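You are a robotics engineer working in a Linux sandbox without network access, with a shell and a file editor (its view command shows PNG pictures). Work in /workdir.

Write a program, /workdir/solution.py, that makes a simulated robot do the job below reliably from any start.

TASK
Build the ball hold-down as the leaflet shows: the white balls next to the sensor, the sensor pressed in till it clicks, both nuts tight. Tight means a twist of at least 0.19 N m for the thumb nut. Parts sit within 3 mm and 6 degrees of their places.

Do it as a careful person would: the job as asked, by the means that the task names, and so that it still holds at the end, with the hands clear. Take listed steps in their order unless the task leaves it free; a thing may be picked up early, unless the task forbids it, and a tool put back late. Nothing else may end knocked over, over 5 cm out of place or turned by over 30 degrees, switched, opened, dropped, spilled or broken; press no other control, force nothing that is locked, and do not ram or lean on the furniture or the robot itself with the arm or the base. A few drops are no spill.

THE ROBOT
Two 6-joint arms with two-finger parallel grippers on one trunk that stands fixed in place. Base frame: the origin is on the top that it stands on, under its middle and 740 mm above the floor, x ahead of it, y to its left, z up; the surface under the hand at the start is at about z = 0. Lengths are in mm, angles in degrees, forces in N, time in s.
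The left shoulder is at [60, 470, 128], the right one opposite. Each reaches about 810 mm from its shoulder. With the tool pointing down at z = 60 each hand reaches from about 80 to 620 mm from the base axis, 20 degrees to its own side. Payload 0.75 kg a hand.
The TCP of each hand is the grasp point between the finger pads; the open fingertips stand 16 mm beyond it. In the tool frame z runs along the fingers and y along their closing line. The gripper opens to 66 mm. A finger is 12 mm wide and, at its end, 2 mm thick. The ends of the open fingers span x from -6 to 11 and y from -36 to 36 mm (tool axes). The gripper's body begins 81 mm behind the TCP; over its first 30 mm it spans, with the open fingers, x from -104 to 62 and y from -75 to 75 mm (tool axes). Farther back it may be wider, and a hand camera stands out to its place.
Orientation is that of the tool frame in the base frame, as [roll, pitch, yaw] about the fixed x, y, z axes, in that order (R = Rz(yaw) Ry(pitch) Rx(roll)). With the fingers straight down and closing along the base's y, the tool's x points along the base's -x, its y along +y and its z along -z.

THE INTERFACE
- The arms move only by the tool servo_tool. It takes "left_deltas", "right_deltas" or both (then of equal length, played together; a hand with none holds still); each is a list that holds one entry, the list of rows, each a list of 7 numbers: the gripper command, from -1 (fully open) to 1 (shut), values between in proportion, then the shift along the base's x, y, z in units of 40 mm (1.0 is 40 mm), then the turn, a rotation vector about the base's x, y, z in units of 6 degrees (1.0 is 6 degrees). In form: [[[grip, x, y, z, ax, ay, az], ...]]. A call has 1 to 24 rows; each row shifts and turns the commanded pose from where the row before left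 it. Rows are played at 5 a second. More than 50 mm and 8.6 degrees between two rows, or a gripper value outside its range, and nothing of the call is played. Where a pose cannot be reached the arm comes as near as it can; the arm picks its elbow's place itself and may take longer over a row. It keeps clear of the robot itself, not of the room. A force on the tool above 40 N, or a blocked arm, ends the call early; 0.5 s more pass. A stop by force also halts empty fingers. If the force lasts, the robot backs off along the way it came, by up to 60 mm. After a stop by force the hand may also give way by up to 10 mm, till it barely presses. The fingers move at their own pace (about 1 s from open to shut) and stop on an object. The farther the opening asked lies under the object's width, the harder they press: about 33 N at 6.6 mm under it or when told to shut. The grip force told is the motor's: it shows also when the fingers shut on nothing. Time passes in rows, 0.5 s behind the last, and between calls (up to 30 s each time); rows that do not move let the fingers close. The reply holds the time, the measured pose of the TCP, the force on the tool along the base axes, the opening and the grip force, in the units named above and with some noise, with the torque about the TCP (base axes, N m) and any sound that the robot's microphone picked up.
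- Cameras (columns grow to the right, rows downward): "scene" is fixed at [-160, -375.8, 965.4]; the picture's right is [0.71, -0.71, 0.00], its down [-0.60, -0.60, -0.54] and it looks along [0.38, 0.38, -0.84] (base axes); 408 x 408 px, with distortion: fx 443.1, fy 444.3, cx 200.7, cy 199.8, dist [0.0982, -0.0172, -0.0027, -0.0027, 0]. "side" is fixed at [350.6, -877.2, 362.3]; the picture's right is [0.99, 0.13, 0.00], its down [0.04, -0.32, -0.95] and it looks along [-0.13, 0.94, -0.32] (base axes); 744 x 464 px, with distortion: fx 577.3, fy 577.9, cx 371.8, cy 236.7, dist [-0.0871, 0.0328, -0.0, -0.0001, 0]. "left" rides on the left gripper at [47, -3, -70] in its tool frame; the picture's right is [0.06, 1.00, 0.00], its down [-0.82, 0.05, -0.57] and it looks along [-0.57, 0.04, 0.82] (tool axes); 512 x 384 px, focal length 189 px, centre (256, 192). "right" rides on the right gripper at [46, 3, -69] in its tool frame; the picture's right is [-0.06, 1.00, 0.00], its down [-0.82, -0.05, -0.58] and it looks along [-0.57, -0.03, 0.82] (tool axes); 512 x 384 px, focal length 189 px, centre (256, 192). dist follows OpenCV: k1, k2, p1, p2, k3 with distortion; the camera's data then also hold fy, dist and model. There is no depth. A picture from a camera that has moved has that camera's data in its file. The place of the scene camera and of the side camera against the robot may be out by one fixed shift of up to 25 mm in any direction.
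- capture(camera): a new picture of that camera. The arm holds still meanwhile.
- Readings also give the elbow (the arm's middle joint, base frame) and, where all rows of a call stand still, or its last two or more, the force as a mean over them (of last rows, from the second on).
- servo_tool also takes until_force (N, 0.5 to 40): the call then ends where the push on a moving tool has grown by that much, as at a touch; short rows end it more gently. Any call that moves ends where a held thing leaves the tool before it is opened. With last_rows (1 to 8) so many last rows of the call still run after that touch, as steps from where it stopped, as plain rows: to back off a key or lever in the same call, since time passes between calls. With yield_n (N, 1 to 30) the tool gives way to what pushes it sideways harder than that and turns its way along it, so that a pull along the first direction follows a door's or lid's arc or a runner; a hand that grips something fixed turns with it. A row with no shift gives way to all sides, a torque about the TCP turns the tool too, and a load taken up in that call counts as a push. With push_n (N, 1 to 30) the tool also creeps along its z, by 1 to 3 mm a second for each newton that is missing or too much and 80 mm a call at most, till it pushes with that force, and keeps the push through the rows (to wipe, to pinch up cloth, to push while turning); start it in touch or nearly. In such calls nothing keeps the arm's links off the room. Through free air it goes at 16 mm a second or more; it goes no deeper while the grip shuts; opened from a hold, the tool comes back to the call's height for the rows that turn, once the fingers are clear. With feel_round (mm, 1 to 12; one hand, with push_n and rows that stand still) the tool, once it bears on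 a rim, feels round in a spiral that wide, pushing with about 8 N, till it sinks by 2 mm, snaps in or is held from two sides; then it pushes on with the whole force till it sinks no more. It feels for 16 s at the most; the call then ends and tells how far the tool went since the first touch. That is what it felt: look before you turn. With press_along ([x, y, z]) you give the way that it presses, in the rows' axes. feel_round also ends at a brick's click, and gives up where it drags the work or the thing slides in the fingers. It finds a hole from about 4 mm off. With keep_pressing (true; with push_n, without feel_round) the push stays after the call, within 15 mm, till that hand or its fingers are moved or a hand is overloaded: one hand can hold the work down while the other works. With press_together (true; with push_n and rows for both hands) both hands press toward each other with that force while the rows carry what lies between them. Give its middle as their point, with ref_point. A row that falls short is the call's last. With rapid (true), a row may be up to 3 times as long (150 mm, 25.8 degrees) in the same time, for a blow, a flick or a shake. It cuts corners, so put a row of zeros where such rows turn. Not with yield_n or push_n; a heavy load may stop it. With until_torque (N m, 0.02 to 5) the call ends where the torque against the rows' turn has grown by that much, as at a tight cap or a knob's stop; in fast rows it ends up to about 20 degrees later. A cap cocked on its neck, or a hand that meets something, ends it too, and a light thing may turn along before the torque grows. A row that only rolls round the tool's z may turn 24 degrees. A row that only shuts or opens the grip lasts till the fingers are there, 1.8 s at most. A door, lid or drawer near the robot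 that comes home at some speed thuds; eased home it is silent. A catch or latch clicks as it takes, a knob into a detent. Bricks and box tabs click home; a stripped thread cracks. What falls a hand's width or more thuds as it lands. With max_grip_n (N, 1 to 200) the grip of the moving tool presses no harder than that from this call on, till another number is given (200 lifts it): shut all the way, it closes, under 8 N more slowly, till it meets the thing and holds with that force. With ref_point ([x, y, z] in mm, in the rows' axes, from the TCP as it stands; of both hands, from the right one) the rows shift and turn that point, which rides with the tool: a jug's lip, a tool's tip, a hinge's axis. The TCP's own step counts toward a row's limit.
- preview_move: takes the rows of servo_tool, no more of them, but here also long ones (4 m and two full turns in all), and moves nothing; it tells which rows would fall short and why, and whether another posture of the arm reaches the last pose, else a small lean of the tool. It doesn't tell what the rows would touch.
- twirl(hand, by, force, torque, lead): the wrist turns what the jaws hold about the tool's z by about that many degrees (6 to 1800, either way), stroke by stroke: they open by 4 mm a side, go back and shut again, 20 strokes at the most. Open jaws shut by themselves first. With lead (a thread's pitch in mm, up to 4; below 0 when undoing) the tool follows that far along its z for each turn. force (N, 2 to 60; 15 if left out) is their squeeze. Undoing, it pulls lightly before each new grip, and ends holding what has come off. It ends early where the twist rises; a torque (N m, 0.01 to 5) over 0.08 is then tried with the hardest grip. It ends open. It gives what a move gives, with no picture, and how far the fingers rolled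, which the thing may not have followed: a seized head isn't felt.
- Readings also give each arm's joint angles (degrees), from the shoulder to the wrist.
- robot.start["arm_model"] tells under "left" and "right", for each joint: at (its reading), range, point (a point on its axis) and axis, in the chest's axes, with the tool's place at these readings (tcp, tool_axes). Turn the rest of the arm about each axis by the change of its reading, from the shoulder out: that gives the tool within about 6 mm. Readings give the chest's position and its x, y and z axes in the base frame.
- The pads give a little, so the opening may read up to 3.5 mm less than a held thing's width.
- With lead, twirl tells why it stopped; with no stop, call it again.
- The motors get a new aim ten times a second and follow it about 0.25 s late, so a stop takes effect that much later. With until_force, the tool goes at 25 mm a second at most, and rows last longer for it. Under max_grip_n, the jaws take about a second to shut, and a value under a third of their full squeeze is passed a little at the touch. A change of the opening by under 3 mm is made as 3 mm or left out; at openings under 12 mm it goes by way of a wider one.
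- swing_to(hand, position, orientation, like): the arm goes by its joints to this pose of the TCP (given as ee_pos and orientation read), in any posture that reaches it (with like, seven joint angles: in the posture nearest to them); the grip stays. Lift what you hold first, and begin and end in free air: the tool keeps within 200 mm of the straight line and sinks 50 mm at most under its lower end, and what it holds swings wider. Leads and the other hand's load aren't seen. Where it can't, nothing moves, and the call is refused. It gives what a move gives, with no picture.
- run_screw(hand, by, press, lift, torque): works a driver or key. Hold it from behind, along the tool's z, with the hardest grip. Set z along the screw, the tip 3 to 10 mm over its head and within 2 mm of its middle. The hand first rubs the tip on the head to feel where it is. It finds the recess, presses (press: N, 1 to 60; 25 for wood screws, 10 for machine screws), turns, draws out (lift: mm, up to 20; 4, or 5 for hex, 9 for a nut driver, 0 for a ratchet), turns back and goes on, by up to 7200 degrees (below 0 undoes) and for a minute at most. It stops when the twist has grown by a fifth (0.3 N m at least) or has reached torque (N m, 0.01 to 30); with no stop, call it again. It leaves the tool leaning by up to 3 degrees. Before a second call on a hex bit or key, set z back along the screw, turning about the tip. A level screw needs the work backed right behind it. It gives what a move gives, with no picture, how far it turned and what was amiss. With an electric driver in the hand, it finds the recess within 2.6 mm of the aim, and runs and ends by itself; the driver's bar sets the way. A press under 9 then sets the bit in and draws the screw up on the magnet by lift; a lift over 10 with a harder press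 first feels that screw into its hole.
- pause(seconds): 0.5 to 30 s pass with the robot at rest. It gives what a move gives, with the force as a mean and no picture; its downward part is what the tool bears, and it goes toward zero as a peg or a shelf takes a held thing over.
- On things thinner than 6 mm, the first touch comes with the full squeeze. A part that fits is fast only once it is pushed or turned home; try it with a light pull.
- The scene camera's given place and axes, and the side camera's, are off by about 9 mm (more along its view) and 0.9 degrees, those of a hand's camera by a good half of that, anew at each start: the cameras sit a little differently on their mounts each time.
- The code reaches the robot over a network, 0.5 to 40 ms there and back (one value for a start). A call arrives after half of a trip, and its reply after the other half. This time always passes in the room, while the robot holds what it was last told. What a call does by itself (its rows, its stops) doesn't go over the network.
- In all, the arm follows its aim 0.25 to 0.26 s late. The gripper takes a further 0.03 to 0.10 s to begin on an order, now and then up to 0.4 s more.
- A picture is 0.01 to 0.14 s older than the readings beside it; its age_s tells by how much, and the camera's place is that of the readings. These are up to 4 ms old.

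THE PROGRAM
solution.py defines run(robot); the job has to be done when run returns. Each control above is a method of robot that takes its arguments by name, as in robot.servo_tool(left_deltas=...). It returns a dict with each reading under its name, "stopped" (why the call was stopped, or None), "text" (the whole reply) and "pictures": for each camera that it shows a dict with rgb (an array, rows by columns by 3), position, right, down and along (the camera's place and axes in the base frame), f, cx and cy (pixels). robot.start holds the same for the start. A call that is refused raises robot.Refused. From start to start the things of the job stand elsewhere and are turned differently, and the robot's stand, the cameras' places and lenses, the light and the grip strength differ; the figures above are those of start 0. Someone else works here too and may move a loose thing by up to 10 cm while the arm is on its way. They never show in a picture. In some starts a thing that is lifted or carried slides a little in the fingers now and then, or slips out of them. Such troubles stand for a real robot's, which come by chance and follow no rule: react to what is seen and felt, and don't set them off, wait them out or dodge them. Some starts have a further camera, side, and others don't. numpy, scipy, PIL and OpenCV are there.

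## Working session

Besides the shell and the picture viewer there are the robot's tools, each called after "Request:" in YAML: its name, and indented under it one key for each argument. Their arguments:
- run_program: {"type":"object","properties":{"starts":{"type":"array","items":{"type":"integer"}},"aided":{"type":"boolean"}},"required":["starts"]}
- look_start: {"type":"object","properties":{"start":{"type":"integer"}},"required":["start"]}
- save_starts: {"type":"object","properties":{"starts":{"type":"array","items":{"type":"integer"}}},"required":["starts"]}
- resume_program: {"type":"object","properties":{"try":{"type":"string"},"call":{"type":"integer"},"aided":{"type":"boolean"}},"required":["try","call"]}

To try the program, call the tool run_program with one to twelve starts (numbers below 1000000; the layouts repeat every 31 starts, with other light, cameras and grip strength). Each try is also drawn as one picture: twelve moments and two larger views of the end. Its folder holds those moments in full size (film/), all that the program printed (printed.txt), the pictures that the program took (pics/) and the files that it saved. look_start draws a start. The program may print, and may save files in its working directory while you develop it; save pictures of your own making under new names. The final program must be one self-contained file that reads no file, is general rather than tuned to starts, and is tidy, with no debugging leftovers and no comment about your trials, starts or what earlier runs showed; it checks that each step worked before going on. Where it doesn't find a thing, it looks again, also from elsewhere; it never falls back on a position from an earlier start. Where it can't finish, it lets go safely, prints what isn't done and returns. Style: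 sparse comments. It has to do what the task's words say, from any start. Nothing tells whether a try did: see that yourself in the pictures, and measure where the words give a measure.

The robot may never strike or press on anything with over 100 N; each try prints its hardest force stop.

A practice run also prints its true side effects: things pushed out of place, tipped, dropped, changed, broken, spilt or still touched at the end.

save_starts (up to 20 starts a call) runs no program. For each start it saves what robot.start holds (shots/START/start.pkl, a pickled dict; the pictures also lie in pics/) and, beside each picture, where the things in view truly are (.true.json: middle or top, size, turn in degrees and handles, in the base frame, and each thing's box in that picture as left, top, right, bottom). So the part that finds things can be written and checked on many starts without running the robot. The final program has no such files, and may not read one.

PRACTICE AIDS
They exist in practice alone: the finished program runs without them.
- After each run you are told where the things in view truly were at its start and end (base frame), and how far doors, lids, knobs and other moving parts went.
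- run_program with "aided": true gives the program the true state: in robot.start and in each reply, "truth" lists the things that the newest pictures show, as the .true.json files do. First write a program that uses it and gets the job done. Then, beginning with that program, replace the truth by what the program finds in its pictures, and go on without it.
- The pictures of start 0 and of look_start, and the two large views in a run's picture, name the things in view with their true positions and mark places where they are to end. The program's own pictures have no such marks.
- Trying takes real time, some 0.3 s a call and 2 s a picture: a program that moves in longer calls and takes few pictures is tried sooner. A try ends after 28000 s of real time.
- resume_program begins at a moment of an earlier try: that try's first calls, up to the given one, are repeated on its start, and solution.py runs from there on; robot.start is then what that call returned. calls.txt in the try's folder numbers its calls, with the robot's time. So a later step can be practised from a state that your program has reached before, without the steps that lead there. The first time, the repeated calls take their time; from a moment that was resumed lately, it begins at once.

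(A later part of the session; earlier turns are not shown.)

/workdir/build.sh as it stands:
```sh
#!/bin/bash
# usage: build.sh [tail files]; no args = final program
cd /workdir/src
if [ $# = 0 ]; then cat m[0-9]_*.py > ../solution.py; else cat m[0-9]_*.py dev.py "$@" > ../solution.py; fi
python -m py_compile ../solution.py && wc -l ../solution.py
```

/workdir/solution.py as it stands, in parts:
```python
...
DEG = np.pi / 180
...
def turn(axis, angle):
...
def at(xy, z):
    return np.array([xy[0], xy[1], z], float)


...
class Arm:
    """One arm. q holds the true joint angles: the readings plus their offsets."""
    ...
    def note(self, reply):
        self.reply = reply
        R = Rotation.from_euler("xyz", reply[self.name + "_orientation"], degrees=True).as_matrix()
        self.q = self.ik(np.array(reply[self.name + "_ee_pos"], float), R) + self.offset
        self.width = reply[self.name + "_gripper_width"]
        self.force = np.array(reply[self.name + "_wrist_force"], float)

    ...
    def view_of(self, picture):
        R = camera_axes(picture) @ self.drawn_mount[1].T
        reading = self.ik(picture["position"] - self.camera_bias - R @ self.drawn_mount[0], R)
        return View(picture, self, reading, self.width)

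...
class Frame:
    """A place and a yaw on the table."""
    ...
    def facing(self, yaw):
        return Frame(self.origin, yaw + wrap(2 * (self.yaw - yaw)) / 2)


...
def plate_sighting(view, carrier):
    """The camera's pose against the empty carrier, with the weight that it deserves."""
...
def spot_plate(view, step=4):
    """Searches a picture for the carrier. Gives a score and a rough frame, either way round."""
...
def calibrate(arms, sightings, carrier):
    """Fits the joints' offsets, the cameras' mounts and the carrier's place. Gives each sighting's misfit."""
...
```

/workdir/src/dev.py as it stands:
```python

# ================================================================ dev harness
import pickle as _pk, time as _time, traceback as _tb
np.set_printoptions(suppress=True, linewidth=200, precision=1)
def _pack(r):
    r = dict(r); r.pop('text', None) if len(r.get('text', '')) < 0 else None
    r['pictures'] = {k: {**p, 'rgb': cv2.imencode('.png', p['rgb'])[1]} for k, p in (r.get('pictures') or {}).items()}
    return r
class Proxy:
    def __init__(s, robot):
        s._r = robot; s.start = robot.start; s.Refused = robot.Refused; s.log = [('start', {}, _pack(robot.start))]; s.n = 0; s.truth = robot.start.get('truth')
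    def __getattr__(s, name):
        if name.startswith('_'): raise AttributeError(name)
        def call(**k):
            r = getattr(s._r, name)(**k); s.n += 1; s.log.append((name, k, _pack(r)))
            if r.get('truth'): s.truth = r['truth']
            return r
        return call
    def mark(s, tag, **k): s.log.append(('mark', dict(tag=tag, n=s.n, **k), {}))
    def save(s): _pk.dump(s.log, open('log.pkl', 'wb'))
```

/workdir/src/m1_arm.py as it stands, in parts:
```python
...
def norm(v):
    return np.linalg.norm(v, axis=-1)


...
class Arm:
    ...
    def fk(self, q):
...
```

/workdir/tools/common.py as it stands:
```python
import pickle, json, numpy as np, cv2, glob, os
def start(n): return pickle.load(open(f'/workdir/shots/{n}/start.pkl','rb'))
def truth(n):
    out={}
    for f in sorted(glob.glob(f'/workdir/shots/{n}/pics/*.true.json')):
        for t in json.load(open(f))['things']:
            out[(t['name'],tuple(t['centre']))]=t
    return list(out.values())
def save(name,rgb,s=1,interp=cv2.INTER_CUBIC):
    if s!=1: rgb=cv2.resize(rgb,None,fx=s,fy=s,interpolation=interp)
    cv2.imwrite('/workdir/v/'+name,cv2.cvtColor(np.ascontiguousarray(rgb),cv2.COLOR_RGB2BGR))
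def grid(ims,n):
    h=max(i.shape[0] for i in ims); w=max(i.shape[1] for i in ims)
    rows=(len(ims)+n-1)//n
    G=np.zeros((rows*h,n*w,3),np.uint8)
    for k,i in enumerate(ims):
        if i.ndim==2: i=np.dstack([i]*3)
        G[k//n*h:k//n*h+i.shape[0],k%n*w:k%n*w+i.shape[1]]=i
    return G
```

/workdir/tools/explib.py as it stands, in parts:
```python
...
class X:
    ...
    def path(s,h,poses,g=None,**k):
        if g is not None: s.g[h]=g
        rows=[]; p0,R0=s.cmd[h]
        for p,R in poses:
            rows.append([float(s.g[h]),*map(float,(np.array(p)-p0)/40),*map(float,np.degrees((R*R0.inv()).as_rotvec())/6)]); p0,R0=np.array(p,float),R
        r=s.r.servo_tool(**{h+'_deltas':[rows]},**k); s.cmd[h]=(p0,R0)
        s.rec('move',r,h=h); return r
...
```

Request:
run_program:
  starts: [0,2,5,6,12,14,20,21,24,25,26,27]
  aided: true

```text
start 0: the program ran to its end; ended at 64 s after 48 calls; force stops 0; side effects: none; picture: runs/008_start0/film.png
truly, at the start (base frame, mm): ball carrier middle [332.0, 40.0, 31.0], turned -90.0 degrees; ball cup middle [237.0, 53.0, 11.0], turned -2.0 degrees; ball cup middle [425.0, 87.0, 11.0], turned -97.0 degrees; ball cup middle [131.0, 79.0, 11.0], turned -92.0 degrees; ball cup middle [95.0, 288.0, 11.0], turned -65.0 degrees; ball cup middle [395.0, 256.0, 11.0], turned 5.0 degrees; ball cup middle [189.0, 254.0, 11.0], turned -124.0 degrees; steel ball middle [266.0, -180.0, 25.0], turned -56.0 degrees; steel ball middle [140.0, -167.0, 13.0], turned -153.0 degrees; steel ball middle [300.0, -245.0, 22.0], turned -84.0 degrees; steel ball middle [178.0, -213.0, 13.0], turned 92.0 degrees; nylon ball middle [265.0, -134.0, 25.0], turned -29.0 degrees; nylon ball middle [251.0,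 -251.0, 22.0], turned -84.0 degrees; ball cover middle [373.0, 412.0, 14.0], turned -35.0 degrees; thumb nut middle [397.0, -177.0, 7.0], turned -144.0 degrees; thumb nut middle [401.0, -284.0, 7.0], turned 128.0 degrees
truly, at the end (base frame, mm): ball carrier middle [332.0, 40.0, 31.0], turned -90.0 degrees; ball cup middle [237.0, 53.0, 11.0], turned -2.0 degrees; ball cup middle [425.0, 87.0, 11.0], turned -97.0 degrees; ball cup middle [131.0, 79.0, 11.0], turned -92.0 degrees; ball cup middle [95.0, 288.0, 11.0], turned -65.0 degrees; ball cup middle [395.0, 256.0, 11.0], turned 5.0 degrees; ball cup middle [189.0, 254.0, 11.0], turned -124.0 degrees; steel ball middle [266.0, -180.0, 25.0], turned -56.0 degrees; steel ball middle [140.0, -167.0, 13.0], turned -153.0 degrees; steel ball middle [300.0, -245.0, 22.0], turned -84.0 degrees; steel ball middle [178.0, -213.0, 13.0], turned 92.0 degrees; nylon ball middle [265.0, -134.0, 25.0], turned -29.0 degrees; nylon ball middle [251.0, -251.0, 22.0], turned -84.0 degrees; ball cover middle [373.0, 412.0, 14.0], turned -35.0 degrees; thumb nut middle [397.0, -177.0, 7.0], turned -144.0 degrees; thumb nut middle [401.0, -284.0, 7.0], turned 128.0 degrees
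24 [1.7 2.7 1.5 1.3 2.2 1.8 1.7 1.4 2.  2.  2.8 2.8 2.9 2.3 2.6 3.  2.6 2.4 2.8 3.1 1.6 1.8 2.5 2. ] Frame(origin=array([334.1,  62.6,  26. ]), yaw=np.float64(4.720009047497108))

start 2: the program ran to its end; ended at 67 s after 48 calls; force stops 0; side effects: none; picture: runs/008_start2/film.png
truly, at the start (base frame, mm): ball carrier middle [275.0, 21.0, 31.0], turned 90.0 degrees; ball cup middle [110.0, 206.0, 11.0], turned -2.0 degrees; ball cup middle [328.0, 275.0, 11.0], turned -156.0 degrees; ball cup middle [135.0, 338.0, 11.0], turned 71.0 degrees; ball cup middle [267.0, 351.0, 11.0], turned -36.0 degrees; ball cup middle [174.0, 211.0, 11.0], turned -98.0 degrees; ball cup middle [323.0, 194.0, 11.0], turned 1.0 degrees; steel ball middle [290.0, -270.0, 22.0], turned -90.0 degrees; steel ball middle [395.0, -145.0, 13.0], turned 180.0 degrees; steel ball middle [290.0, -320.0, 22.0], turned -90.0 degrees; steel ball middle [176.0, -167.0, 13.0], turned 118.0 degrees; nylon ball middle [404.0, -83.0, 13.0], turned 69.0 degrees; nylon ball middle [191.0, -399.0, 13.0], turned -126.0 degrees; ball cover middle [488.0, 257.0, 14.0], turned -36.0 degrees; thumb nut middle [419.0, -231.0, 7.0], turned -133.0 degrees; thumb nut middle [367.0, -223.0, 7.0], turned -13.0 degrees
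truly, at the end (base frame, mm): ball carrier middle [275.0, 21.0, 31.0], turned 90.0 degrees; ball cup middle [110.0, 206.0, 11.0], turned -2.0 degrees; ball cup middle [328.0, 275.0, 11.0], turned -156.0 degrees; ball cup middle [135.0, 338.0, 11.0], turned 71.0 degrees; ball cup middle [267.0, 351.0, 11.0], turned -36.0 degrees; ball cup middle [174.0, 211.0, 11.0], turned -98.0 degrees; ball cup middle [323.0, 194.0, 11.0], turned 1.0 degrees; steel ball middle [290.0, -270.0, 22.0], turned -90.0 degrees; steel ball middle [395.0, -145.0, 13.0], turned 180.0 degrees; steel ball middle [290.0, -320.0, 22.0], turned -90.0 degrees; steel ball middle [176.0, -167.0, 13.0], turned 118.0 degrees; nylon ball middle [404.0, -83.0, 13.0], turned 69.0 degrees; nylon ball middle [191.0, -399.0, 13.0], turned -126.0 degrees; ball cover middle [488.0, 257.0, 14.0], turned -36.0 degrees; thumb nut middle [419.0, -231.0, 7.0], turned -133.0 degrees; thumb nut middle [367.0, -223.0, 7.0], turned -13.0 degrees
23 [1.4 3.9 1.7 1.6 3.3 1.1 1.4 1.3 0.6 1.3 2.  0.8 1.  1.4 1.3 1.1 3.9 3.5 2.9 2.4 2.7 2.8 2.7] Frame(origin=array([277.9,  -2.2,  26. ]), yaw=np.float64(1.5568962255041559))

start 5: the program ran to its end; ended at 66 s after 48 calls; force stops 0; side effects: none; picture: runs/008_start5/film.png
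truly, at the start (base frame, mm): ball carrier middle [323.0, -19.0, 31.0], turned 22.0 degrees; ball cup middle [230.0, 301.0, 11.0], turned -72.0 degrees; ball cup middle [106.0, 137.0, 11.0], turned -160.0 degrees; ball cup middle [96.0, 248.0, 11.0], turned 105.0 degrees; ball cup middle [328.0, 167.0, 11.0], turned 84.0 degrees; ball cup middle [188.0, 429.0, 11.0], turned -67.0 degrees; ball cup middle [178.0, 223.0, 11.0], turned -26.0 degrees; steel ball middle [290.0, -270.0, 22.0], turned -90.0 degrees; steel ball middle [84.0, -164.0, 13.0], turned 119.0 degrees; steel ball middle [290.0, -320.0, 22.0], turned -90.0 degrees; steel ball middle [248.0, -276.0, 25.0], turned -4.0 degrees; nylon ball middle [245.0, -147.0, 13.0], turned 72.0 degrees; nylon ball middle [120.0, -302.0, 13.0], turned 133.0 degrees; ball cover middle [461.0, 341.0, 14.0], turned 90.0 degrees; thumb nut middle [451.0, -202.0, 7.0], turned -156.0 degrees; thumb nut middle [385.0, -199.0, 7.0], turned 91.0 degrees
truly, at the end (base frame, mm): ball carrier middle [323.0, -19.0, 31.0], turned 22.0 degrees; ball cup middle [230.0, 301.0, 11.0], turned -72.0 degrees; ball cup middle [106.0, 137.0, 11.0], turned -160.0 degrees; ball cup middle [96.0, 248.0, 11.0], turned 105.0 degrees; ball cup middle [328.0, 167.0, 11.0], turned 84.0 degrees; ball cup middle [188.0, 429.0, 11.0], turned -67.0 degrees; ball cup middle [178.0, 223.0, 11.0], turned -26.0 degrees; steel ball middle [290.0, -270.0, 22.0], turned -90.0 degrees; steel ball middle [84.0, -164.0, 13.0], turned 119.0 degrees; steel ball middle [290.0, -320.0, 22.0], turned -90.0 degrees; steel ball middle [248.0, -276.0, 25.0], turned -4.0 degrees; nylon ball middle [245.0, -147.0, 13.0], turned 72.0 degrees; nylon ball middle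 [120.0, -302.0, 13.0], turned 133.0 degrees; ball cover middle [461.0, 341.0, 14.0], turned 90.0 degrees; thumb nut middle [451.0, -202.0, 7.0], turned -156.0 degrees; thumb nut middle [385.0, -199.0, 7.0], turned 91.0 degrees
23 [ 2.1  1.9  3.3  2.3  1.4  3.7  2.   3.2  2.1  2.9  2.4  2.1  2.2  1.9  1.6  2.9  2.6  3.   2.  11.4  1.7  3.   2.4] Frame(origin=array([308.7, -22.2,  26. ]), yaw=np.float64(0.3930909328071116))

start 6: the program ran to its end; ended at 68 s after 50 calls; force stops 0; side effects: none; picture: runs/008_start6/film.png
truly, at the start (base frame, mm): ball carrier middle [325.0, -3.0, 31.0], turned -1.0 degrees; ball cup middle [225.0, 317.0, 11.0], turned 27.0 degrees; ball cup middle [169.0, 203.0, 11.0], turned -132.0 degrees; ball cup middle [288.0, 123.0, 11.0], turned -163.0 degrees; ball cup middle [127.0, 51.0, 11.0], turned -37.0 degrees; ball cup middle [52.0, 199.0, 11.0], turned 136.0 degrees; ball cup middle [349.0, 268.0, 11.0], turned -28.0 degrees; steel ball middle [294.0, -297.0, 22.0], turned -92.0 degrees; steel ball middle [216.0, -102.0, 13.0], turned -21.0 degrees; steel ball middle [292.0, -347.0, 22.0], turned -92.0 degrees; steel ball middle [244.0, -295.0, 22.0], turned -92.0 degrees; nylon ball middle [160.0, -143.0, 13.0], turned 44.0 degrees; nylon ball middle [87.0, -287.0, 13.0], turned -34.0 degrees; ball cover middle [506.0, 381.0, 14.0], turned 121.0 degrees; thumb nut middle [421.0, -219.0, 7.0], turned -119.0 degrees; thumb nut middle [483.0, -267.0, 7.0], turned 33.0 degrees
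truly, at the end (base frame, mm): ball carrier middle [325.0, -3.0, 31.0], turned -1.0 degrees; ball cup middle [225.0, 317.0, 11.0], turned 27.0 degrees; ball cup middle [169.0, 203.0, 11.0], turned -132.0 degrees; ball cup middle [288.0, 123.0, 11.0], turned -163.0 degrees; ball cup middle [127.0, 51.0, 11.0], turned -37.0 degrees; ball cup middle [52.0, 199.0, 11.0], turned 136.0 degrees; ball cup middle [349.0, 268.0, 11.0], turned -28.0 degrees; steel ball middle [294.0, -297.0, 22.0], turned -92.0 degrees; steel ball middle [216.0, -102.0, 13.0], turned -21.0 degrees; steel ball middle [292.0, -347.0, 22.0], turned -92.0 degrees; steel ball middle [244.0, -295.0, 22.0], turned -92.0 degrees; nylon ball middle [160.0, -143.0, 13.0], turned 44.0 degrees; nylon ball middle [87.0, -287.0, 13.0], turned -34.0 degrees; ball cover middle [506.0, 381.0, 14.0], turned 121.0 degrees; thumb nut middle [421.0, -219.0, 7.0], turned -119.0 degrees; thumb nut middle [483.0, -267.0, 7.0], turned 33.0 degrees
24 [ 1.4  1.9 16.   2.4  3.4  5.8  8.9  4.9  4.3  6.7  6.3  5.8  1.9  2.3  1.9  1.8  4.7  4.1  3.2  3.5  3.2  2.   3.1  4.2] Frame(origin=array([307.1,  -1.5,  26. ]), yaw=np.float64(-0.022941507174148067))

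start 12: the program ran to its end; ended at 63 s after 48 calls; force stops 0; side effects: none; picture: runs/008_start12/film.png
truly, at the start (base frame, mm): ball carrier middle [386.0, 15.0, 31.0], turned 105.0 degrees; ball cup middle [106.0, 341.0, 11.0], turned -65.0 degrees; ball cup middle [242.0, 216.0, 11.0], turned -11.0 degrees; ball cup middle [141.0, 1.0, 11.0], turned -131.0 degrees; ball cup middle [213.0, 305.0, 11.0], turned -130.0 degrees; ball cup middle [272.0, 415.0, 11.0], turned 85.0 degrees; ball cup middle [218.0, 134.0, 11.0], turned 3.0 degrees; steel ball middle [367.0, -185.0, 13.0], turned 75.0 degrees; steel ball middle [241.0, -40.0, 13.0], turned 15.0 degrees; steel ball middle [278.0, -343.0, 25.0], turned 162.0 degrees; steel ball middle [219.0, -280.0, 22.0], turned -82.0 degrees; nylon ball middle [256.0, -108.0, 13.0], turned -135.0 degrees; nylon ball middle [226.0, -329.0, 22.0], turned -82.0 degrees; ball cover middle [419.0, 333.0, 14.0], turned -91.0 degrees; thumb nut middle [348.0, -249.0, 7.0], turned 90.0 degrees; thumb nut middle [444.0, -168.0, 7.0], turned -172.0 degrees
truly, at the end (base frame, mm): ball carrier middle [386.0, 15.0, 31.0], turned 105.0 degrees; ball cup middle [106.0, 341.0, 11.0], turned -65.0 degrees; ball cup middle [242.0, 216.0, 11.0], turned -11.0 degrees; ball cup middle [141.0, 1.0, 11.0], turned -131.0 degrees; ball cup middle [213.0, 305.0, 11.0], turned -130.0 degrees; ball cup middle [272.0, 415.0, 11.0], turned 85.0 degrees; ball cup middle [218.0, 134.0, 11.0], turned 3.0 degrees; steel ball middle [367.0, -185.0, 13.0], turned 75.0 degrees; steel ball middle [241.0, -40.0, 13.0], turned 15.0 degrees; steel ball middle [278.0, -343.0, 25.0], turned 162.0 degrees; steel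 ball middle [219.0, -280.0, 22.0], turned -82.0 degrees; nylon ball middle [256.0, -108.0, 13.0], turned -135.0 degrees; nylon ball middle [226.0, -329.0, 22.0], turned -82.0 degrees; ball cover middle [419.0, 333.0, 14.0], turned -91.0 degrees; thumb nut middle [348.0, -249.0, 7.0], turned 90.0 degrees; thumb nut middle [444.0, -168.0, 7.0], turned -172.0 degrees
22 [ 5.6  5.2  6.5  7.1  2.6  1.3  1.9  2.8  3.8  4.3  2.2  2.1  1.6  2.8  4.7  2.1  2.9  2.   2.8 15.5  4.1  4.4] Frame(origin=array([389.9,   1.1,  26. ]), yaw=np.float64(1.8432025761442339))

start 14: the program ran to its end; ended at 64 s after 48 calls; force stops 0; side effects: none; picture: runs/008_start14/film.png
truly, at the start (base frame, mm): ball carrier middle [286.0, 24.0, 31.0], turned -152.0 degrees; ball cup middle [137.0, 287.0, 11.0], turned 23.0 degrees; ball cup middle [240.0, 195.0, 11.0], turned -75.0 degrees; ball cup middle [77.0, 157.0, 11.0], turned 41.0 degrees; ball cup middle [477.0, 235.0, 11.0], turned -100.0 degrees; ball cup middle [46.0, 307.0, 11.0], turned 172.0 degrees; ball cup middle [300.0, 477.0, 11.0], turned 121.0 degrees; steel ball middle [253.0, -207.0, 25.0], turned -32.0 degrees; steel ball middle [205.0, -145.0, 22.0], turned -109.0 degrees; steel ball middle [328.0, -245.0, 13.0], turned -34.0 degrees; steel ball middle [188.0, -193.0, 22.0], turned -109.0 degrees; nylon ball middle [355.0, -195.0, 13.0], turned -98.0 degrees; nylon ball middle [189.0, -249.0, 25.0], turned 114.0 degrees; ball cover middle [362.0, 274.0, 14.0], turned -77.0 degrees; thumb nut middle [397.0, -144.0, 7.0], turned 46.0 degrees; thumb nut middle [464.0, -178.0, 7.0], turned 52.0 degrees
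truly, at the end (base frame, mm): ball carrier middle [286.0, 24.0, 31.0], turned -152.0 degrees; ball cup middle [137.0, 287.0, 11.0], turned 23.0 degrees; ball cup middle [240.0, 195.0, 11.0], turned -75.0 degrees; ball cup middle [77.0, 157.0, 11.0], turned 41.0 degrees; ball cup middle [477.0, 235.0, 11.0], turned -100.0 degrees; ball cup middle [46.0, 307.0, 11.0], turned 172.0 degrees; ball cup middle [300.0, 477.0, 11.0], turned 121.0 degrees; steel ball middle [253.0, -207.0, 25.0], turned -32.0 degrees; steel ball middle [205.0, -145.0, 22.0], turned -109.0 degrees; steel ball middle [328.0, -245.0, 13.0], turned -34.0 degrees; steel ball middle [188.0, -193.0, 22.0], turned -109.0 degrees; nylon ball middle [355.0, -195.0, 13.0], turned -98.0 degrees; nylon ball middle [189.0, -249.0, 25.0], turned 114.0 degrees; ball cover middle [362.0, 274.0, 14.0], turned -77.0 degrees; thumb nut middle [397.0, -144.0, 7.0], turned 46.0 degrees; thumb nut middle [464.0, -178.0, 7.0], turned 52.0 degrees
20 [1.8 3.3 2.3 1.2 0.5 1.5 1.5 2.2 1.8 2.9 1.3 2.5 1.9 5.1 3.1 3.5 1.7 1.8 1.7 2. ] Frame(origin=array([305. ,  32.9,  26. ]), yaw=np.float64(3.6333253525127414))

start 20: the program ran to its end; ended at 66 s after 49 calls; force stops 0; side effects: none; picture: runs/008_start20/film.png
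truly, at the start (base frame, mm): ball carrier middle [185.0, -89.0, 31.0], turned -179.0 degrees; ball cup middle [228.0, 244.0, 11.0], turned -134.0 degrees; ball cup middle [384.0, -22.0, 11.0], turned 154.0 degrees; ball cup middle [385.0, 66.0, 11.0], turned -141.0 degrees; ball cup middle [96.0, 145.0, 11.0], turned 112.0 degrees; ball cup middle [176.0, 91.0, 11.0], turned 150.0 degrees; ball cup middle [260.0, 391.0, 11.0], turned -58.0 degrees; steel ball middle [290.0, -270.0, 22.0], turned -90.0 degrees; steel ball middle [184.0, -176.0, 13.0], turned 5.0 degrees; steel ball middle [376.0, -364.0, 13.0], turned 64.0 degrees; steel ball middle [139.0, -232.0, 13.0], turned -83.0 degrees; nylon ball middle [290.0, -220.0, 22.0], turned -90.0 degrees; nylon ball middle [71.0, -227.0, 13.0], turned 63.0 degrees; ball cover middle [378.0, 269.0, 14.0], turned 88.0 degrees; thumb nut middle [449.0, -62.0, 7.0], turned -56.0 degrees; thumb nut middle [413.0, -126.0, 7.0], turned 170.0 degrees
truly, at the end (base frame, mm): ball carrier middle [185.0, -89.0, 31.0], turned -179.0 degrees; ball cup middle [228.0, 244.0, 11.0], turned -134.0 degrees; ball cup middle [384.0, -22.0, 11.0], turned 154.0 degrees; ball cup middle [385.0, 66.0, 11.0], turned -141.0 degrees; ball cup middle [96.0, 145.0, 11.0], turned 112.0 degrees; ball cup middle [176.0, 91.0, 11.0], turned 150.0 degrees; ball cup middle [260.0, 391.0, 11.0], turned -58.0 degrees; steel ball middle [290.0, -270.0, 22.0], turned -90.0 degrees; steel ball middle [184.0, -176.0, 13.0], turned 5.0 degrees; steel ball middle [376.0, -364.0, 13.0], turned 64.0 degrees; steel ball middle [139.0, -232.0, 13.0], turned -83.0 degrees; nylon ball middle [290.0, -220.0, 22.0], turned -90.0 degrees; nylon ball middle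 [71.0, -227.0, 13.0], turned 63.0 degrees; ball cover middle [378.0, 269.0, 14.0], turned 88.0 degrees; thumb nut middle [449.0, -62.0, 7.0], turned -56.0 degrees; thumb nut middle [413.0, -126.0, 7.0], turned 170.0 degrees
19 [2.3 3.1 2.  2.  1.9 3.5 1.7 1.8 2.6 3.1 2.4 2.9 1.9 3.4 2.1 2.7 0.8 1.7 3.9] Frame(origin=array([209.1, -89. ,  26. ]), yaw=np.float64(3.1532055940540227))

start 21: the program ran to its end; ended at 64 s after 48 calls; force stops 0; side effects: none; picture: runs/008_start21/film.png
truly, at the start (base frame, mm): ball carrier middle [337.0, -8.0, 31.0], turned 52.0 degrees; ball cup middle [117.0, 9.0, 11.0], turned 164.0 degrees; ball cup middle [420.0, 173.0, 11.0], turned 26.0 degrees; ball cup middle [120.0, 202.0, 11.0], turned -162.0 degrees; ball cup middle [118.0, 319.0, 11.0], turned 139.0 degrees; ball cup middle [255.0, 391.0, 11.0], turned -88.0 degrees; ball cup middle [263.0, 285.0, 11.0], turned 153.0 degrees; steel ball middle [183.0, -256.0, 22.0], turned -69.0 degrees; steel ball middle [118.0, -227.0, 22.0], turned -69.0 degrees; steel ball middle [297.0, -354.0, 13.0], turned 86.0 degrees; steel ball middle [136.0, -274.0, 22.0], turned -69.0 degrees; nylon ball middle [177.0, -215.0, 25.0], turned -145.0 degrees; nylon ball middle [268.0, -302.0, 13.0], turned -64.0 degrees; ball cover middle [562.0, 315.0, 14.0], turned -3.0 degrees; thumb nut middle [332.0, -177.0, 7.0], turned 93.0 degrees; thumb nut middle [350.0, -281.0, 7.0], turned 62.0 degrees
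truly, at the end (base frame, mm): ball carrier middle [337.0, -8.0, 31.0], turned 52.0 degrees; ball cup middle [117.0, 9.0, 11.0], turned 164.0 degrees; ball cup middle [420.0, 173.0, 11.0], turned 26.0 degrees; ball cup middle [120.0, 202.0, 11.0], turned -162.0 degrees; ball cup middle [118.0, 319.0, 11.0], turned 139.0 degrees; ball cup middle [255.0, 391.0, 11.0], turned -88.0 degrees; ball cup middle [263.0, 285.0, 11.0], turned 153.0 degrees; steel ball middle [183.0, -256.0, 22.0], turned -69.0 degrees; steel ball middle [118.0, -227.0, 22.0], turned -69.0 degrees; steel ball middle [297.0, -354.0, 13.0], turned 86.0 degrees; steel ball middle [136.0, -274.0, 22.0], turned -69.0 degrees; nylon ball middle [177.0, -215.0, 25.0], turned -145.0 degrees; nylon ball middle [268.0, -302.0, 13.0], turned -64.0 degrees; ball cover middle [562.0, 315.0, 14.0], turned -3.0 degrees; thumb nut middle [332.0, -177.0, 7.0], turned 93.0 degrees; thumb nut middle [350.0, -281.0, 7.0], turned 62.0 degrees
24 [2.7 3.  6.5 2.5 2.7 5.7 5.9 3.2 4.2 5.6 6.2 2.2 3.6 3.6 4.  2.3 2.  2.6 2.7 4.6 1.3 2.5 1.7 4.6] Frame(origin=array([328.7, -23.2,  26. ]), yaw=np.float64(0.9051467832736461))

start 24: the program ran to its end; ended at 68 s after 49 calls; force stops 0; side effects: none; picture: runs/008_start24/film.png
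truly, at the start (base frame, mm): ball carrier middle [275.0, 123.0, 31.0], turned 19.0 degrees; ball cup middle [200.0, 265.0, 11.0], turned -87.0 degrees; ball cup middle [262.0, 305.0, 11.0], turned 98.0 degrees; ball cup middle [134.0, -19.0, 11.0], turned -88.0 degrees; ball cup middle [206.0, 419.0, 11.0], turned -63.0 degrees; ball cup middle [84.0, 242.0, 11.0], turned -108.0 degrees; ball cup middle [83.0, 337.0, 11.0], turned -7.0 degrees; steel ball middle [205.0, -214.0, 22.0], turned -91.0 degrees; steel ball middle [191.0, -44.0, 13.0], turned 67.0 degrees; steel ball middle [225.0, -264.0, 25.0], turned -22.0 degrees; steel ball middle [155.0, -214.0, 22.0], turned -91.0 degrees; nylon ball middle [221.0, -171.0, 25.0], turned -93.0 degrees; nylon ball middle [294.0, -309.0, 13.0], turned 61.0 degrees; ball cover middle [378.0, 443.0, 14.0], turned 71.0 degrees; thumb nut middle [315.0, -237.0, 7.0], turned 62.0 degrees; thumb nut middle [364.0, -117.0, 7.0], turned 124.0 degrees
truly, at the end (base frame, mm): ball carrier middle [275.0, 123.0, 31.0], turned 19.0 degrees; ball cup middle [200.0, 265.0, 11.0], turned -87.0 degrees; ball cup middle [262.0, 305.0, 11.0], turned 98.0 degrees; ball cup middle [134.0, -19.0, 11.0], turned -88.0 degrees; ball cup middle [206.0, 419.0, 11.0], turned -63.0 degrees; ball cup middle [84.0, 242.0, 11.0], turned -108.0 degrees; ball cup middle [83.0, 337.0, 11.0], turned -7.0 degrees; steel ball middle [205.0, -214.0, 22.0], turned -91.0 degrees; steel ball middle [191.0, -44.0, 13.0], turned 67.0 degrees; steel ball middle [225.0, -264.0, 25.0], turned -22.0 degrees; steel ball middle [155.0, -214.0, 22.0], turned -91.0 degrees; nylon ball middle [221.0, -171.0, 25.0], turned -93.0 degrees; nylon ball middle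 [294.0, -309.0, 13.0], turned 61.0 degrees; ball cover middle [378.0, 443.0, 14.0], turned 71.0 degrees; thumb nut middle [315.0, -237.0, 7.0], turned 62.0 degrees; thumb nut middle [364.0, -117.0, 7.0], turned 124.0 degrees
23 [0.9 1.1 1.8 1.3 0.9 0.7 0.8 0.8 1.1 0.4 0.8 1.3 1.2 0.5 1.3 0.8 1.9 1.5 1.6 1.5 1.9 1.3 2.7] Frame(origin=array([258.8, 114.8,  26. ]), yaw=np.float64(0.32832723382599627))

start 25: the program ran to its end; ended at 61 s after 48 calls; force stops 0; side effects: none; picture: runs/008_start25/film.png
truly, at the start (base frame, mm): ball carrier middle [250.0, 152.0, 31.0], turned -174.0 degrees; ball cup middle [154.0, 279.0, 11.0], turned -62.0 degrees; ball cup middle [84.0, -34.0, 11.0], turned 101.0 degrees; ball cup middle [542.0, 242.0, 11.0], turned 12.0 degrees; ball cup middle [161.0, 0.0, 11.0], turned 148.0 degrees; ball cup middle [240.0, 507.0, 11.0], turned 145.0 degrees; ball cup middle [182.0, 365.0, 11.0], turned -44.0 degrees; steel ball middle [171.0, -191.0, 25.0], turned -23.0 degrees; steel ball middle [238.0, -48.0, 13.0], turned 109.0 degrees; steel ball middle [223.0, -356.0, 13.0], turned 102.0 degrees; steel ball middle [81.0, -216.0, 13.0], turned 113.0 degrees; nylon ball middle [316.0, -55.0, 13.0], turned -172.0 degrees; nylon ball middle [127.0, -293.0, 13.0], turned 141.0 degrees; ball cover middle [345.0, 340.0, 14.0], turned -90.0 degrees; thumb nut middle [301.0, -138.0, 7.0], turned 77.0 degrees; thumb nut middle [404.0, -223.0, 7.0], turned 27.0 degrees
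truly, at the end (base frame, mm): ball carrier middle [250.0, 152.0, 31.0], turned -174.0 degrees; ball cup middle [154.0, 279.0, 11.0], turned -62.0 degrees; ball cup middle [84.0, -34.0, 11.0], turned 101.0 degrees; ball cup middle [542.0, 242.0, 11.0], turned 12.0 degrees; ball cup middle [161.0, 0.0, 11.0], turned 148.0 degrees; ball cup middle [240.0, 507.0, 11.0], turned 145.0 degrees; ball cup middle [182.0, 365.0, 11.0], turned -44.0 degrees; steel ball middle [171.0, -191.0, 25.0], turned -23.0 degrees; steel ball middle [238.0, -48.0, 13.0], turned 109.0 degrees; steel ball middle [223.0, -356.0, 13.0], turned 102.0 degrees; steel ball middle [81.0, -216.0, 13.0], turned 113.0 degrees; nylon ball middle [316.0, -55.0, 13.0], turned -172.0 degrees; nylon ball middle [127.0, -293.0, 13.0], turned 141.0 degrees; ball cover middle [345.0, 340.0, 14.0], turned -90.0 degrees; thumb nut middle [301.0, -138.0, 7.0], turned 77.0 degrees; thumb nut middle [404.0, -223.0, 7.0], turned 27.0 degrees
17 [1.4 1.6 1.4 2.7 5.6 1.8 3.2 2.4 1.8 2.  3.2 1.7 1.9 1.  1.4 1.6 1.7] Frame(origin=array([272. , 155.8,  26. ]), yaw=np.float64(3.256207391046696))

start 26: the program ran to its end; ended at 66 s after 48 calls; force stops 0; side effects: none; picture: runs/008_start26/film.png
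truly, at the start (base frame, mm): ball carrier middle [329.0, -53.0, 31.0], turned -19.0 degrees; ball cup middle [154.0, 95.0, 11.0], turned 61.0 degrees; ball cup middle [344.0, 87.0, 11.0], turned 73.0 degrees; ball cup middle [269.0, 113.0, 11.0], turned 121.0 degrees; ball cup middle [371.0, 175.0, 11.0], turned -110.0 degrees; ball cup middle [169.0, 386.0, 11.0], turned -180.0 degrees; ball cup middle [251.0, 370.0, 11.0], turned -109.0 degrees; steel ball middle [290.0, -270.0, 22.0], turned -90.0 degrees; steel ball middle [100.0, -126.0, 13.0], turned -21.0 degrees; steel ball middle [410.0, -431.0, 13.0], turned -41.0 degrees; steel ball middle [221.0, -302.0, 25.0], turned 59.0 degrees; nylon ball middle [394.0, -249.0, 13.0], turned -85.0 degrees; nylon ball middle [169.0, -347.0, 13.0], turned -50.0 degrees; ball cover middle [383.0, 385.0, 14.0], turned -91.0 degrees; thumb nut middle [408.0, -192.0, 7.0], turned 65.0 degrees; thumb nut middle [416.0, -264.0, 7.0], turned 165.0 degrees
truly, at the end (base frame, mm): ball carrier middle [329.0, -53.0, 31.0], turned -19.0 degrees; ball cup middle [154.0, 95.0, 11.0], turned 61.0 degrees; ball cup middle [344.0, 87.0, 11.0], turned 73.0 degrees; ball cup middle [269.0, 113.0, 11.0], turned 121.0 degrees; ball cup middle [371.0, 175.0, 11.0], turned -110.0 degrees; ball cup middle [169.0, 386.0, 11.0], turned -180.0 degrees; ball cup middle [251.0, 370.0, 11.0], turned -109.0 degrees; steel ball middle [290.0, -270.0, 22.0], turned -90.0 degrees; steel ball middle [100.0, -126.0, 13.0], turned -21.0 degrees; steel ball middle [410.0, -431.0, 13.0], turned -41.0 degrees; steel ball middle [221.0, -302.0, 25.0], turned 59.0 degrees; nylon ball middle [394.0, -249.0, 13.0], turned -85.0 degrees; nylon ball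 middle [169.0, -347.0, 13.0], turned -50.0 degrees; ball cover middle [383.0, 385.0, 14.0], turned -91.0 degrees; thumb nut middle [408.0, -192.0, 7.0], turned 65.0 degrees; thumb nut middle [416.0, -264.0, 7.0], turned 165.0 degrees
21 [ 1.4  2.6  2.2  1.8  2.7  1.4  1.2  1.9  3.1  1.5 18.5  2.3  1.3  1.9  2.5  2.3  1.8  3.   2.5  1.8  2.8] Frame(origin=array([313.3, -41.7,  26. ]), yaw=np.float64(5.972065368205849))

start 27: the program ran to its end; ended at 61 s after 48 calls; force stops 0; side effects: none; picture: runs/008_start27/film.png
truly, at the start (base frame, mm): ball carrier middle [310.0, 68.0, 31.0], turned 83.0 degrees; ball cup middle [232.0, 345.0, 11.0], turned -177.0 degrees; ball cup middle [175.0, 77.0, 11.0], turned 10.0 degrees; ball cup middle [340.0, 261.0, 11.0], turned -28.0 degrees; ball cup middle [93.0, 100.0, 11.0], turned -20.0 degrees; ball cup middle [451.0, 197.0, 11.0], turned -103.0 degrees; ball cup middle [171.0, 237.0, 11.0], turned 11.0 degrees; steel ball middle [413.0, -165.0, 13.0], turned -165.0 degrees; steel ball middle [90.0, -116.0, 13.0], turned -176.0 degrees; steel ball middle [160.0, -234.0, 13.0], turned 163.0 degrees; steel ball middle [235.0, -233.0, 25.0], turned 14.0 degrees; nylon ball middle [366.0, -112.0, 13.0], turned -81.0 degrees; nylon ball middle [214.0, -357.0, 13.0], turned -53.0 degrees; ball cover middle [369.0, 485.0, 14.0], turned 43.0 degrees; thumb nut middle [229.0, -98.0, 7.0], turned 41.0 degrees; thumb nut middle [435.0, -104.0, 7.0], turned -25.0 degrees
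truly, at the end (base frame, mm): ball carrier middle [310.0, 68.0, 31.0], turned 83.0 degrees; ball cup middle [232.0, 345.0, 11.0], turned -177.0 degrees; ball cup middle [175.0, 77.0, 11.0], turned 10.0 degrees; ball cup middle [340.0, 261.0, 11.0], turned -28.0 degrees; ball cup middle [93.0, 100.0, 11.0], turned -20.0 degrees; ball cup middle [451.0, 197.0, 11.0], turned -103.0 degrees; ball cup middle [171.0, 237.0, 11.0], turned 11.0 degrees; steel ball middle [413.0, -165.0, 13.0], turned -165.0 degrees; steel ball middle [90.0, -116.0, 13.0], turned -176.0 degrees; steel ball middle [160.0, -234.0, 13.0], turned 163.0 degrees; steel ball middle [235.0, -233.0, 25.0], turned 14.0 degrees; nylon ball middle [366.0, -112.0, 13.0], turned -81.0 degrees; nylon ball middle [214.0, -357.0, 13.0], turned -53.0 degrees; ball cover middle [369.0, 485.0, 14.0], turned 43.0 degrees; thumb nut middle [229.0, -98.0, 7.0], turned 41.0 degrees; thumb nut middle [435.0, -104.0, 7.0], turned -25.0 degrees
21 [ 2.6  2.4  1.5  1.3  2.6 12.6  2.4  2.4  1.8  3.1  2.5  3.5  3.1  1.7  2.7  1.2  2.5  1.8  1.1  2.   2.6] Frame(origin=array([302.3,  49.8,  26. ]), yaw=np.float64(1.444586569887993))
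```

```bash
cd /workdir
cd tools; cat > load.py <<'E'
from common import *
import time
exec(''.join(open(f).read() for f in sorted(glob.glob('/workdir/src/m[0-9]_*.py'))))
np.set_printoptions(suppress=True,linewidth=220,precision=2)
def unpack(r):
    r=dict(r); r['pictures']={k:{**p,'rgb':cv2.imdecode(p['rgb'],1)} for k,p in r.get('pictures',{}).items()}; return r
class R_: pass
def load(d):
    L=pickle.load(open(f'/workdir/runs/{d}/log.pkl','rb')); r=R_(); r.start=unpack(L[0][2]); r.log=L
    r.arms={h:Arm(r,h) for h in('left','right')}; r.views=[a.view_of(r.start['pictures'][h]) for h,a in r.arms.items()]; r.truth={}; n=0
    for v in r.views: v.moved=np.zeros(6); v.age=0; v.n=0
    for name,k,rep in L:
        if name not in('start','mark'): n+=1
        for t in rep.get('truth') or []: r.truth[(t['name'],tuple(t['centre']))]=t
        if name=='capture':
            if k['camera'] in r.arms:
                a=r.arms[k['camera']]; p=unpack(rep)['pictures'][a.name]; v=a.view_of(p); v.moved=v.reading-(a.q-a.offset); v.age=p['age_s']; v.n=n; v.truth=rep.get('truth'); r.views.append(v)
        elif 'clock' in rep:
            for a in r.arms.values(): a.note(rep)
    r.truth=list(r.truth.values())
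    c=[t for t in r.truth if t['name']=='ball carrier']
    if c: c=c[0]; yaw=c['yaw']*DEG; r.carrier=Frame(at(np.array(c['centre'])-19.5*turn(2,yaw)[:,0],26),yaw)
    return r
def runs(p): return sorted((os.path.basename(d) for d in glob.glob(f'/workdir/runs/{p}*')),key=lambda d:(d[:3],int(d.split('start')[1].split('_')[0])))
E
cat > t.py <<'E'
from load import *
D={}
for d in runs('008'):
    r=load(d); S=[]
    for v in r.views:
        sc,fr=spot_plate(v); si=fr and plate_sighting(v,fr.facing(r.carrier.yaw))
        if si: S.append(si)
    fr,mis=calibrate(list(r.arms.values()),S,r.carrier)
    D[d]=dict(S=[(s[0].arm.name,s[0].reading,s[1],s[2],s[3],s[0].moved,s[0].age,r.views.index(s[0])) for s in S],carrier=(r.carrier.origin,r.carrier.yaw),mis=mis)
    if d in('008_start6','008_start12'):
        for s,m in zip(S,mis): print(r.views.index(s[0]),s[0].arm.name,round(m,1),s[0].age,s[0].moved/DEG,s[0].reading/DEG)
pickle.dump(D,open('/workdir/v/s008.pkl','wb'))
E
python t.py
```

```text
0 left 1.4 0 [0. 0. 0. 0. 0. 0.] [-54.39  29.93  48.37  -0.   103.06 -54.09]
1 right 1.9 0 [0. 0. 0. 0. 0. 0.] [ 48.94  -2.18  73.18  -0.08 110.01  48.81]
2 right 16.0 0.109 [-0.01 -0.   -0.05  0.01 -0.    0.01] [  4.71 -27.02 109.66   0.86  99.04 -85.15]
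3 right 2.4 0.102 [ 0.07  0.02 -0.05 -0.05  0.02  0.1 ] [ 37.46 -17.39 102.24  -0.81  95.47 -52.78]
4 right 3.4 0.096 [ 0.01  0.   -0.06  0.    0.06  0.06] [ 55.02   1.93  81.9   -0.15  96.56 -34.64]
5 right 5.8 0.089 [-0.01  0.   -0.01 -0.   -0.04 -0.01] [ 64.34  28.63  43.14  -0.14 108.45 -25.71]
6 left 8.9 0.104 [-0.14  0.   -0.03  0.03  0.02 -0.16] [ -5.44 -27.52 110.6    0.02  97.11  84.63]
7 left 4.9 0.097 [-0.03  0.04 -0.08  0.02  0.07 -0.06] [-38.2  -17.12 102.03   0.59  95.7   52.13]
8 left 4.3 0.081 [-0.07  0.03 -0.06  0.08  0.02 -0.13] [-55.14   1.66  82.74   0.36  95.99  34.83]
9 left 6.7 0.107 [-0.03  0.13 -0.23  0.09  0.11  0.01] [-64.25  29.03  42.03   0.37 109.27  25.89]
10 left 6.3 0.111 [-0.02  0.06 -0.06  0.03  0.09 -0.05] [ -83.64   18.2    72.55   30.8    86.75 -117.56]
11 left 5.8 0.095 [-0.04 -0.07  0.14  0.04 -0.02 -0.05] [ -73.63   41.63   44.43   24.37   99.13 -100.05]
12 left 1.9 0.088 [-0.01  0.06 -0.09 -0.02  0.08 -0.04] [-68.66   8.78  99.17  21.22  48.28 -82.45]
13 left 2.3 0.082 [-0.01  0.04 -0.08 -0.02  0.05 -0.07] [-44.86  12.58  77.63 -19.33  77.37 -69.86]
14 left 1.9 0.086 [-0.05  0.06 -0.12  0.09  0.1  -0.07] [-77.54  16.19  70.89  18.96  83.81  70.92]
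15 left 1.8 0.079 [-0.07  0.06 -0.11  0.09 -0.01 -0.19] [-47.55  -0.43  96.68 -21.68  60.87  83.81]
16 left 4.7 0.106 [-0.03 -0.   -0.07  0.06  0.03 -0.05] [-60.4   39.62  44.69  -5.57  95.91  90.31]
17 right 4.1 0.099 [ 0.   -0.01  0.01 -0.02 -0.03  0.03] [ 83.06  19.24  71.76 -29.52  85.1  116.36]
18 right 3.2 0.093 [-0.01  0.07 -0.15 -0.06  0.12  0.04] [ 73.83  43.61  41.15 -24.69 100.23  99.47]
19 right 3.5 0.11 [ 0.04 -0.02  0.   -0.07  0.02  0.1 ] [ 69.01   9.93  97.85 -20.97  48.49  82.23]
20 right 3.2 0.093 [ 0.02 -0.03 -0.05 -0.05  0.07  0.03] [55.24 11.68 75.18  6.81 75.31 54.08]
21 right 2.0 0.097 [ 0.03 -0.01  0.01 -0.08 -0.02  0.08] [ 77.4   16.32  70.99 -18.28  82.24 -70.98]
22 right 3.1 0.09 [ 0.02 -0.04 -0.01  0.01  0.    0.05] [ 48.01   1.07  95.1   21.19  61.58 -83.53]
23 right 4.2 0.107 [ 0.01  0.07 -0.13  0.02  0.09  0.  ] [ 61.01  42.1   39.73   5.78  98.25 -89.98]
0 left 5.6 0 [0. 0. 0. 0. 0. 0.] [-64.26  44.1   23.1   -0.01 114.14 -63.76]
2 right 5.2 0.054 [ 0.01  0.05 -0.03  0.07 -0.03  0.04] [  4.78 -27.18 109.37   1.    99.13 -84.87]
3 right 6.5 0.038 [-0.01  0.01 -0.02  0.03 -0.08  0.06] [ 37.09 -16.76 102.17  -0.4   95.45 -53.27]
4 right 7.1 0.045 [-0.04 -0.03  0.01  0.03 -0.11  0.02] [ 55.42   1.62  82.26  -0.42  96.29 -34.38]
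5 right 2.6 0.04 [-0.05  0.15 -0.25  0.01  0.02  0.  ] [ 64.19  28.68  43.61   0.01 107.85 -25.77]
7 left 1.3 0.047 [ 0.04  0.06 -0.12 -0.07  0.19  0.05] [-38.42 -17.46 102.04   0.24  95.8   51.52]
8 left 1.9 0.032 [ 0.02 -0.06  0.02 -0.11  0.04  0.01] [-55.06   1.58  82.19   0.21  96.85  34.98]
9 left 2.8 0.049 [ 0.01 -0.03  0.03 -0.1   0.02 -0.11] [-63.96  28.34  44.16  -0.01 107.46  26.35]
10 left 3.8 0.049 [-0.04 -0.08  0.14  0.14 -0.06 -0.09] [ -68.31   31.41   65.9    30.27   76.9  -113.46]
11 left 4.3 0.023 [ 0.   -0.1   0.14 -0.02 -0.14 -0.05] [-48.23  21.78  59.93  -7.49  81.06 -56.02]
12 left 2.2 0.042 [-0.01 -0.09  0.14 -0.09 -0.1  -0.04] [-65.21  24.47  76.34  22.33  59.41 -13.93]
13 left 2.1 0.036 [ 0.05  0.13 -0.36 -0.18  0.21  0.1 ] [-65.12  37.16  33.76  14.57  97.64  23.31]
14 left 1.6 0.044 [ 0.01  0.09 -0.15 -0.19  0.14  0.06] [-56.68   4.27  90.73   3.22  55.03  30.27]
15 left 2.8 0.038 [ 0.06 -0.09  0.15 -0.15  0.    0.08] [-46.87  26.3   71.19 -16.7   63.39  41.76]
16 left 4.7 0.056 [ 0.03  0.15 -0.29 -0.06  0.31 -0.11] [-34.34  31.72  50.35 -31.21  91.68 111.55]
17 right 2.1 0.046 [ 0.    0.11 -0.22  0.01  0.18 -0.04] [ 73.87  28.5   57.66 -29.01  88.87 112.8 ]
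18 right 2.9 0.031 [-0.    0.09 -0.13  0.03  0.1   0.02] [47.4  19.58 64.17  7.28 79.6  55.42]
19 right 2.0 0.049 [ 0.    0.13 -0.25 -0.06  0.08 -0.06] [ 74.22  38.59  37.93 -29.22  98.44  39.14]
20 right 2.8 0.023 [-0.02  0.06 -0.11 -0.04  0.02  0.08] [50.62  2.28 93.06  3.52 54.63 30.53]
21 right 15.5 0.029 [-0.03  0.6  -1.24 -0.01  0.5  -0.23] [ 67.68  58.95  13.16 -22.21 105.49 -50.79]
22 right 4.1 0.046 [-0.04 -0.01 -0.03  0.16 -0.07 -0.02] [ 65.97  28.89  68.28 -18.6   70.01 -70.88]
23 right 4.4 0.031 [-0.01  0.06 -0.05  0.19 -0.09  0.01] [  39.89   30.36   66.27   30.03   74.3  -112.61]
```

```bash
cd /workdir/tools; cat > t.py <<'E'
from load import *
D=pickle.load(open('/workdir/v/s008.pkl','rb'))
print([(d[9:],round(np.mean([s[6] for s in x['S'][2:]]),2),round(np.median(x['mis']),1)) for d,x in D.items()])
E=[]
for d in runs('008'):
    L=pickle.load(open(f'/workdir/runs/{d}/log.pkl','rb')); r=load(d); k=1
    for i,(name,m,rep) in enumerate(L):
        if name=='mark' and L[i+1:i+2] and L[i+1][0]=='capture':
            k+=1; v=r.views[k]; a=r.arms[m['arm']]; rr=norm((a.fk(v.reading)[0]-a.shoulder)[:2])
            E.append(np.r_[(v.reading-m['path'][-1])/DEG,np.sign(m['slack']),rr,int(d[9:]),m['path'][-1][2]/DEG,a.fk(v.reading)[0]-a.fk(m['path'][-1])[0]])
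E=np.array(E); E=E[E[:,14]>30]
print('err along dir',(E[:,:6]*E[:,6:12]).mean(0),'sd',(E[:,:6]*E[:,6:12]).std(0),'mean',E[:,:6].mean(0))
print('xyz',E[:,15:].mean(0),E[:,15:].std(0))
for s in np.unique(E[:,13]): e=E[E[:,13]==s]; print(s,(e[:,:6]*e[:,6:12]).mean(0),(e[:,:6]*e[:,6:12]).std(0))
E
python t.py
```

```text
[('0', np.float64(0.03), np.float64(2.2)), ('2', np.float64(0.03), np.float64(1.6)), ('5', np.float64(0.04), np.float64(2.3)), ('6', np.float64(0.1), np.float64(3.5)), ('12', np.float64(0.04), np.float64(2.8)), ('14', np.float64(0.04), np.float64(1.9)), ('20', np.float64(0.04), np.float64(2.4)), ('21', np.float64(0.04), np.float64(3.1)), ('24', np.float64(0.03), np.float64(1.2)), ('25', np.float64(0.04), np.float64(1.8)), ('26', np.float64(0.03), np.float64(2.2)), ('27', np.float64(0.03), np.float64(2.4))]
err along dir [ 0.17  0.26 -0.03 -0.08 -0.32  0.14] sd [0.4  0.91 1.5  0.89 1.37 0.94] mean [-0.09  0.49 -0.6   0.16  0.7  -0.08]
xyz [ 0.06  0.02 -0.97] [1.83 2.12 3.44]
0.0 [ 0.14  0.23 -0.19 -0.06 -0.21  0.11] [0.39 0.91 1.48 0.93 1.23 0.97]
2.0 [ 0.13 -0.   -0.31 -0.43 -0.74  0.11] [0.35 0.7  1.   0.6  1.15 0.87]
5.0 [ 0.15  0.1  -0.26  0.01 -0.52  0.15] [0.41 0.61 0.9  0.86 0.86 0.74]
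6.0 [ 0.13  0.44  0.38 -0.    0.    0.08] [0.31 0.81 1.43 0.74 1.71 0.78]
12.0 [ 0.22  0.47  0.5   0.14 -0.26 -0.  ] [0.37 0.97 1.65 0.9  1.41 0.98]
14.0 [0.19 0.57 0.58 0.1  0.15 0.15] [0.43 1.34 2.3  1.06 1.7  1.05]
20.0 [ 0.32  0.32 -0.39 -0.16 -0.24  0.14] [0.37 0.8  1.23 0.78 1.36 1.04]
21.0 [ 0.16  0.07 -0.25  0.03 -0.44  0.18] [0.39 0.62 0.9  0.89 1.19 0.88]
24.0 [ 0.17  0.47  0.23 -0.24 -0.28  0.16] [0.32 0.87 1.2  0.85 1.25 0.73]
25.0 [ 0.13 -0.01 -0.48 -0.15 -0.31  0.4 ] [0.45 0.82 1.48 1.01 1.33 0.81]
26.0 [ 0.12  0.07 -0.33 -0.08 -0.46 -0.01] [0.49 1.16 2.   0.97 1.53 1.36]
27.0 [ 0.22  0.31  0.03 -0.08 -0.51  0.24] [0.44 0.74 1.15 0.86 1.18 0.76]
```

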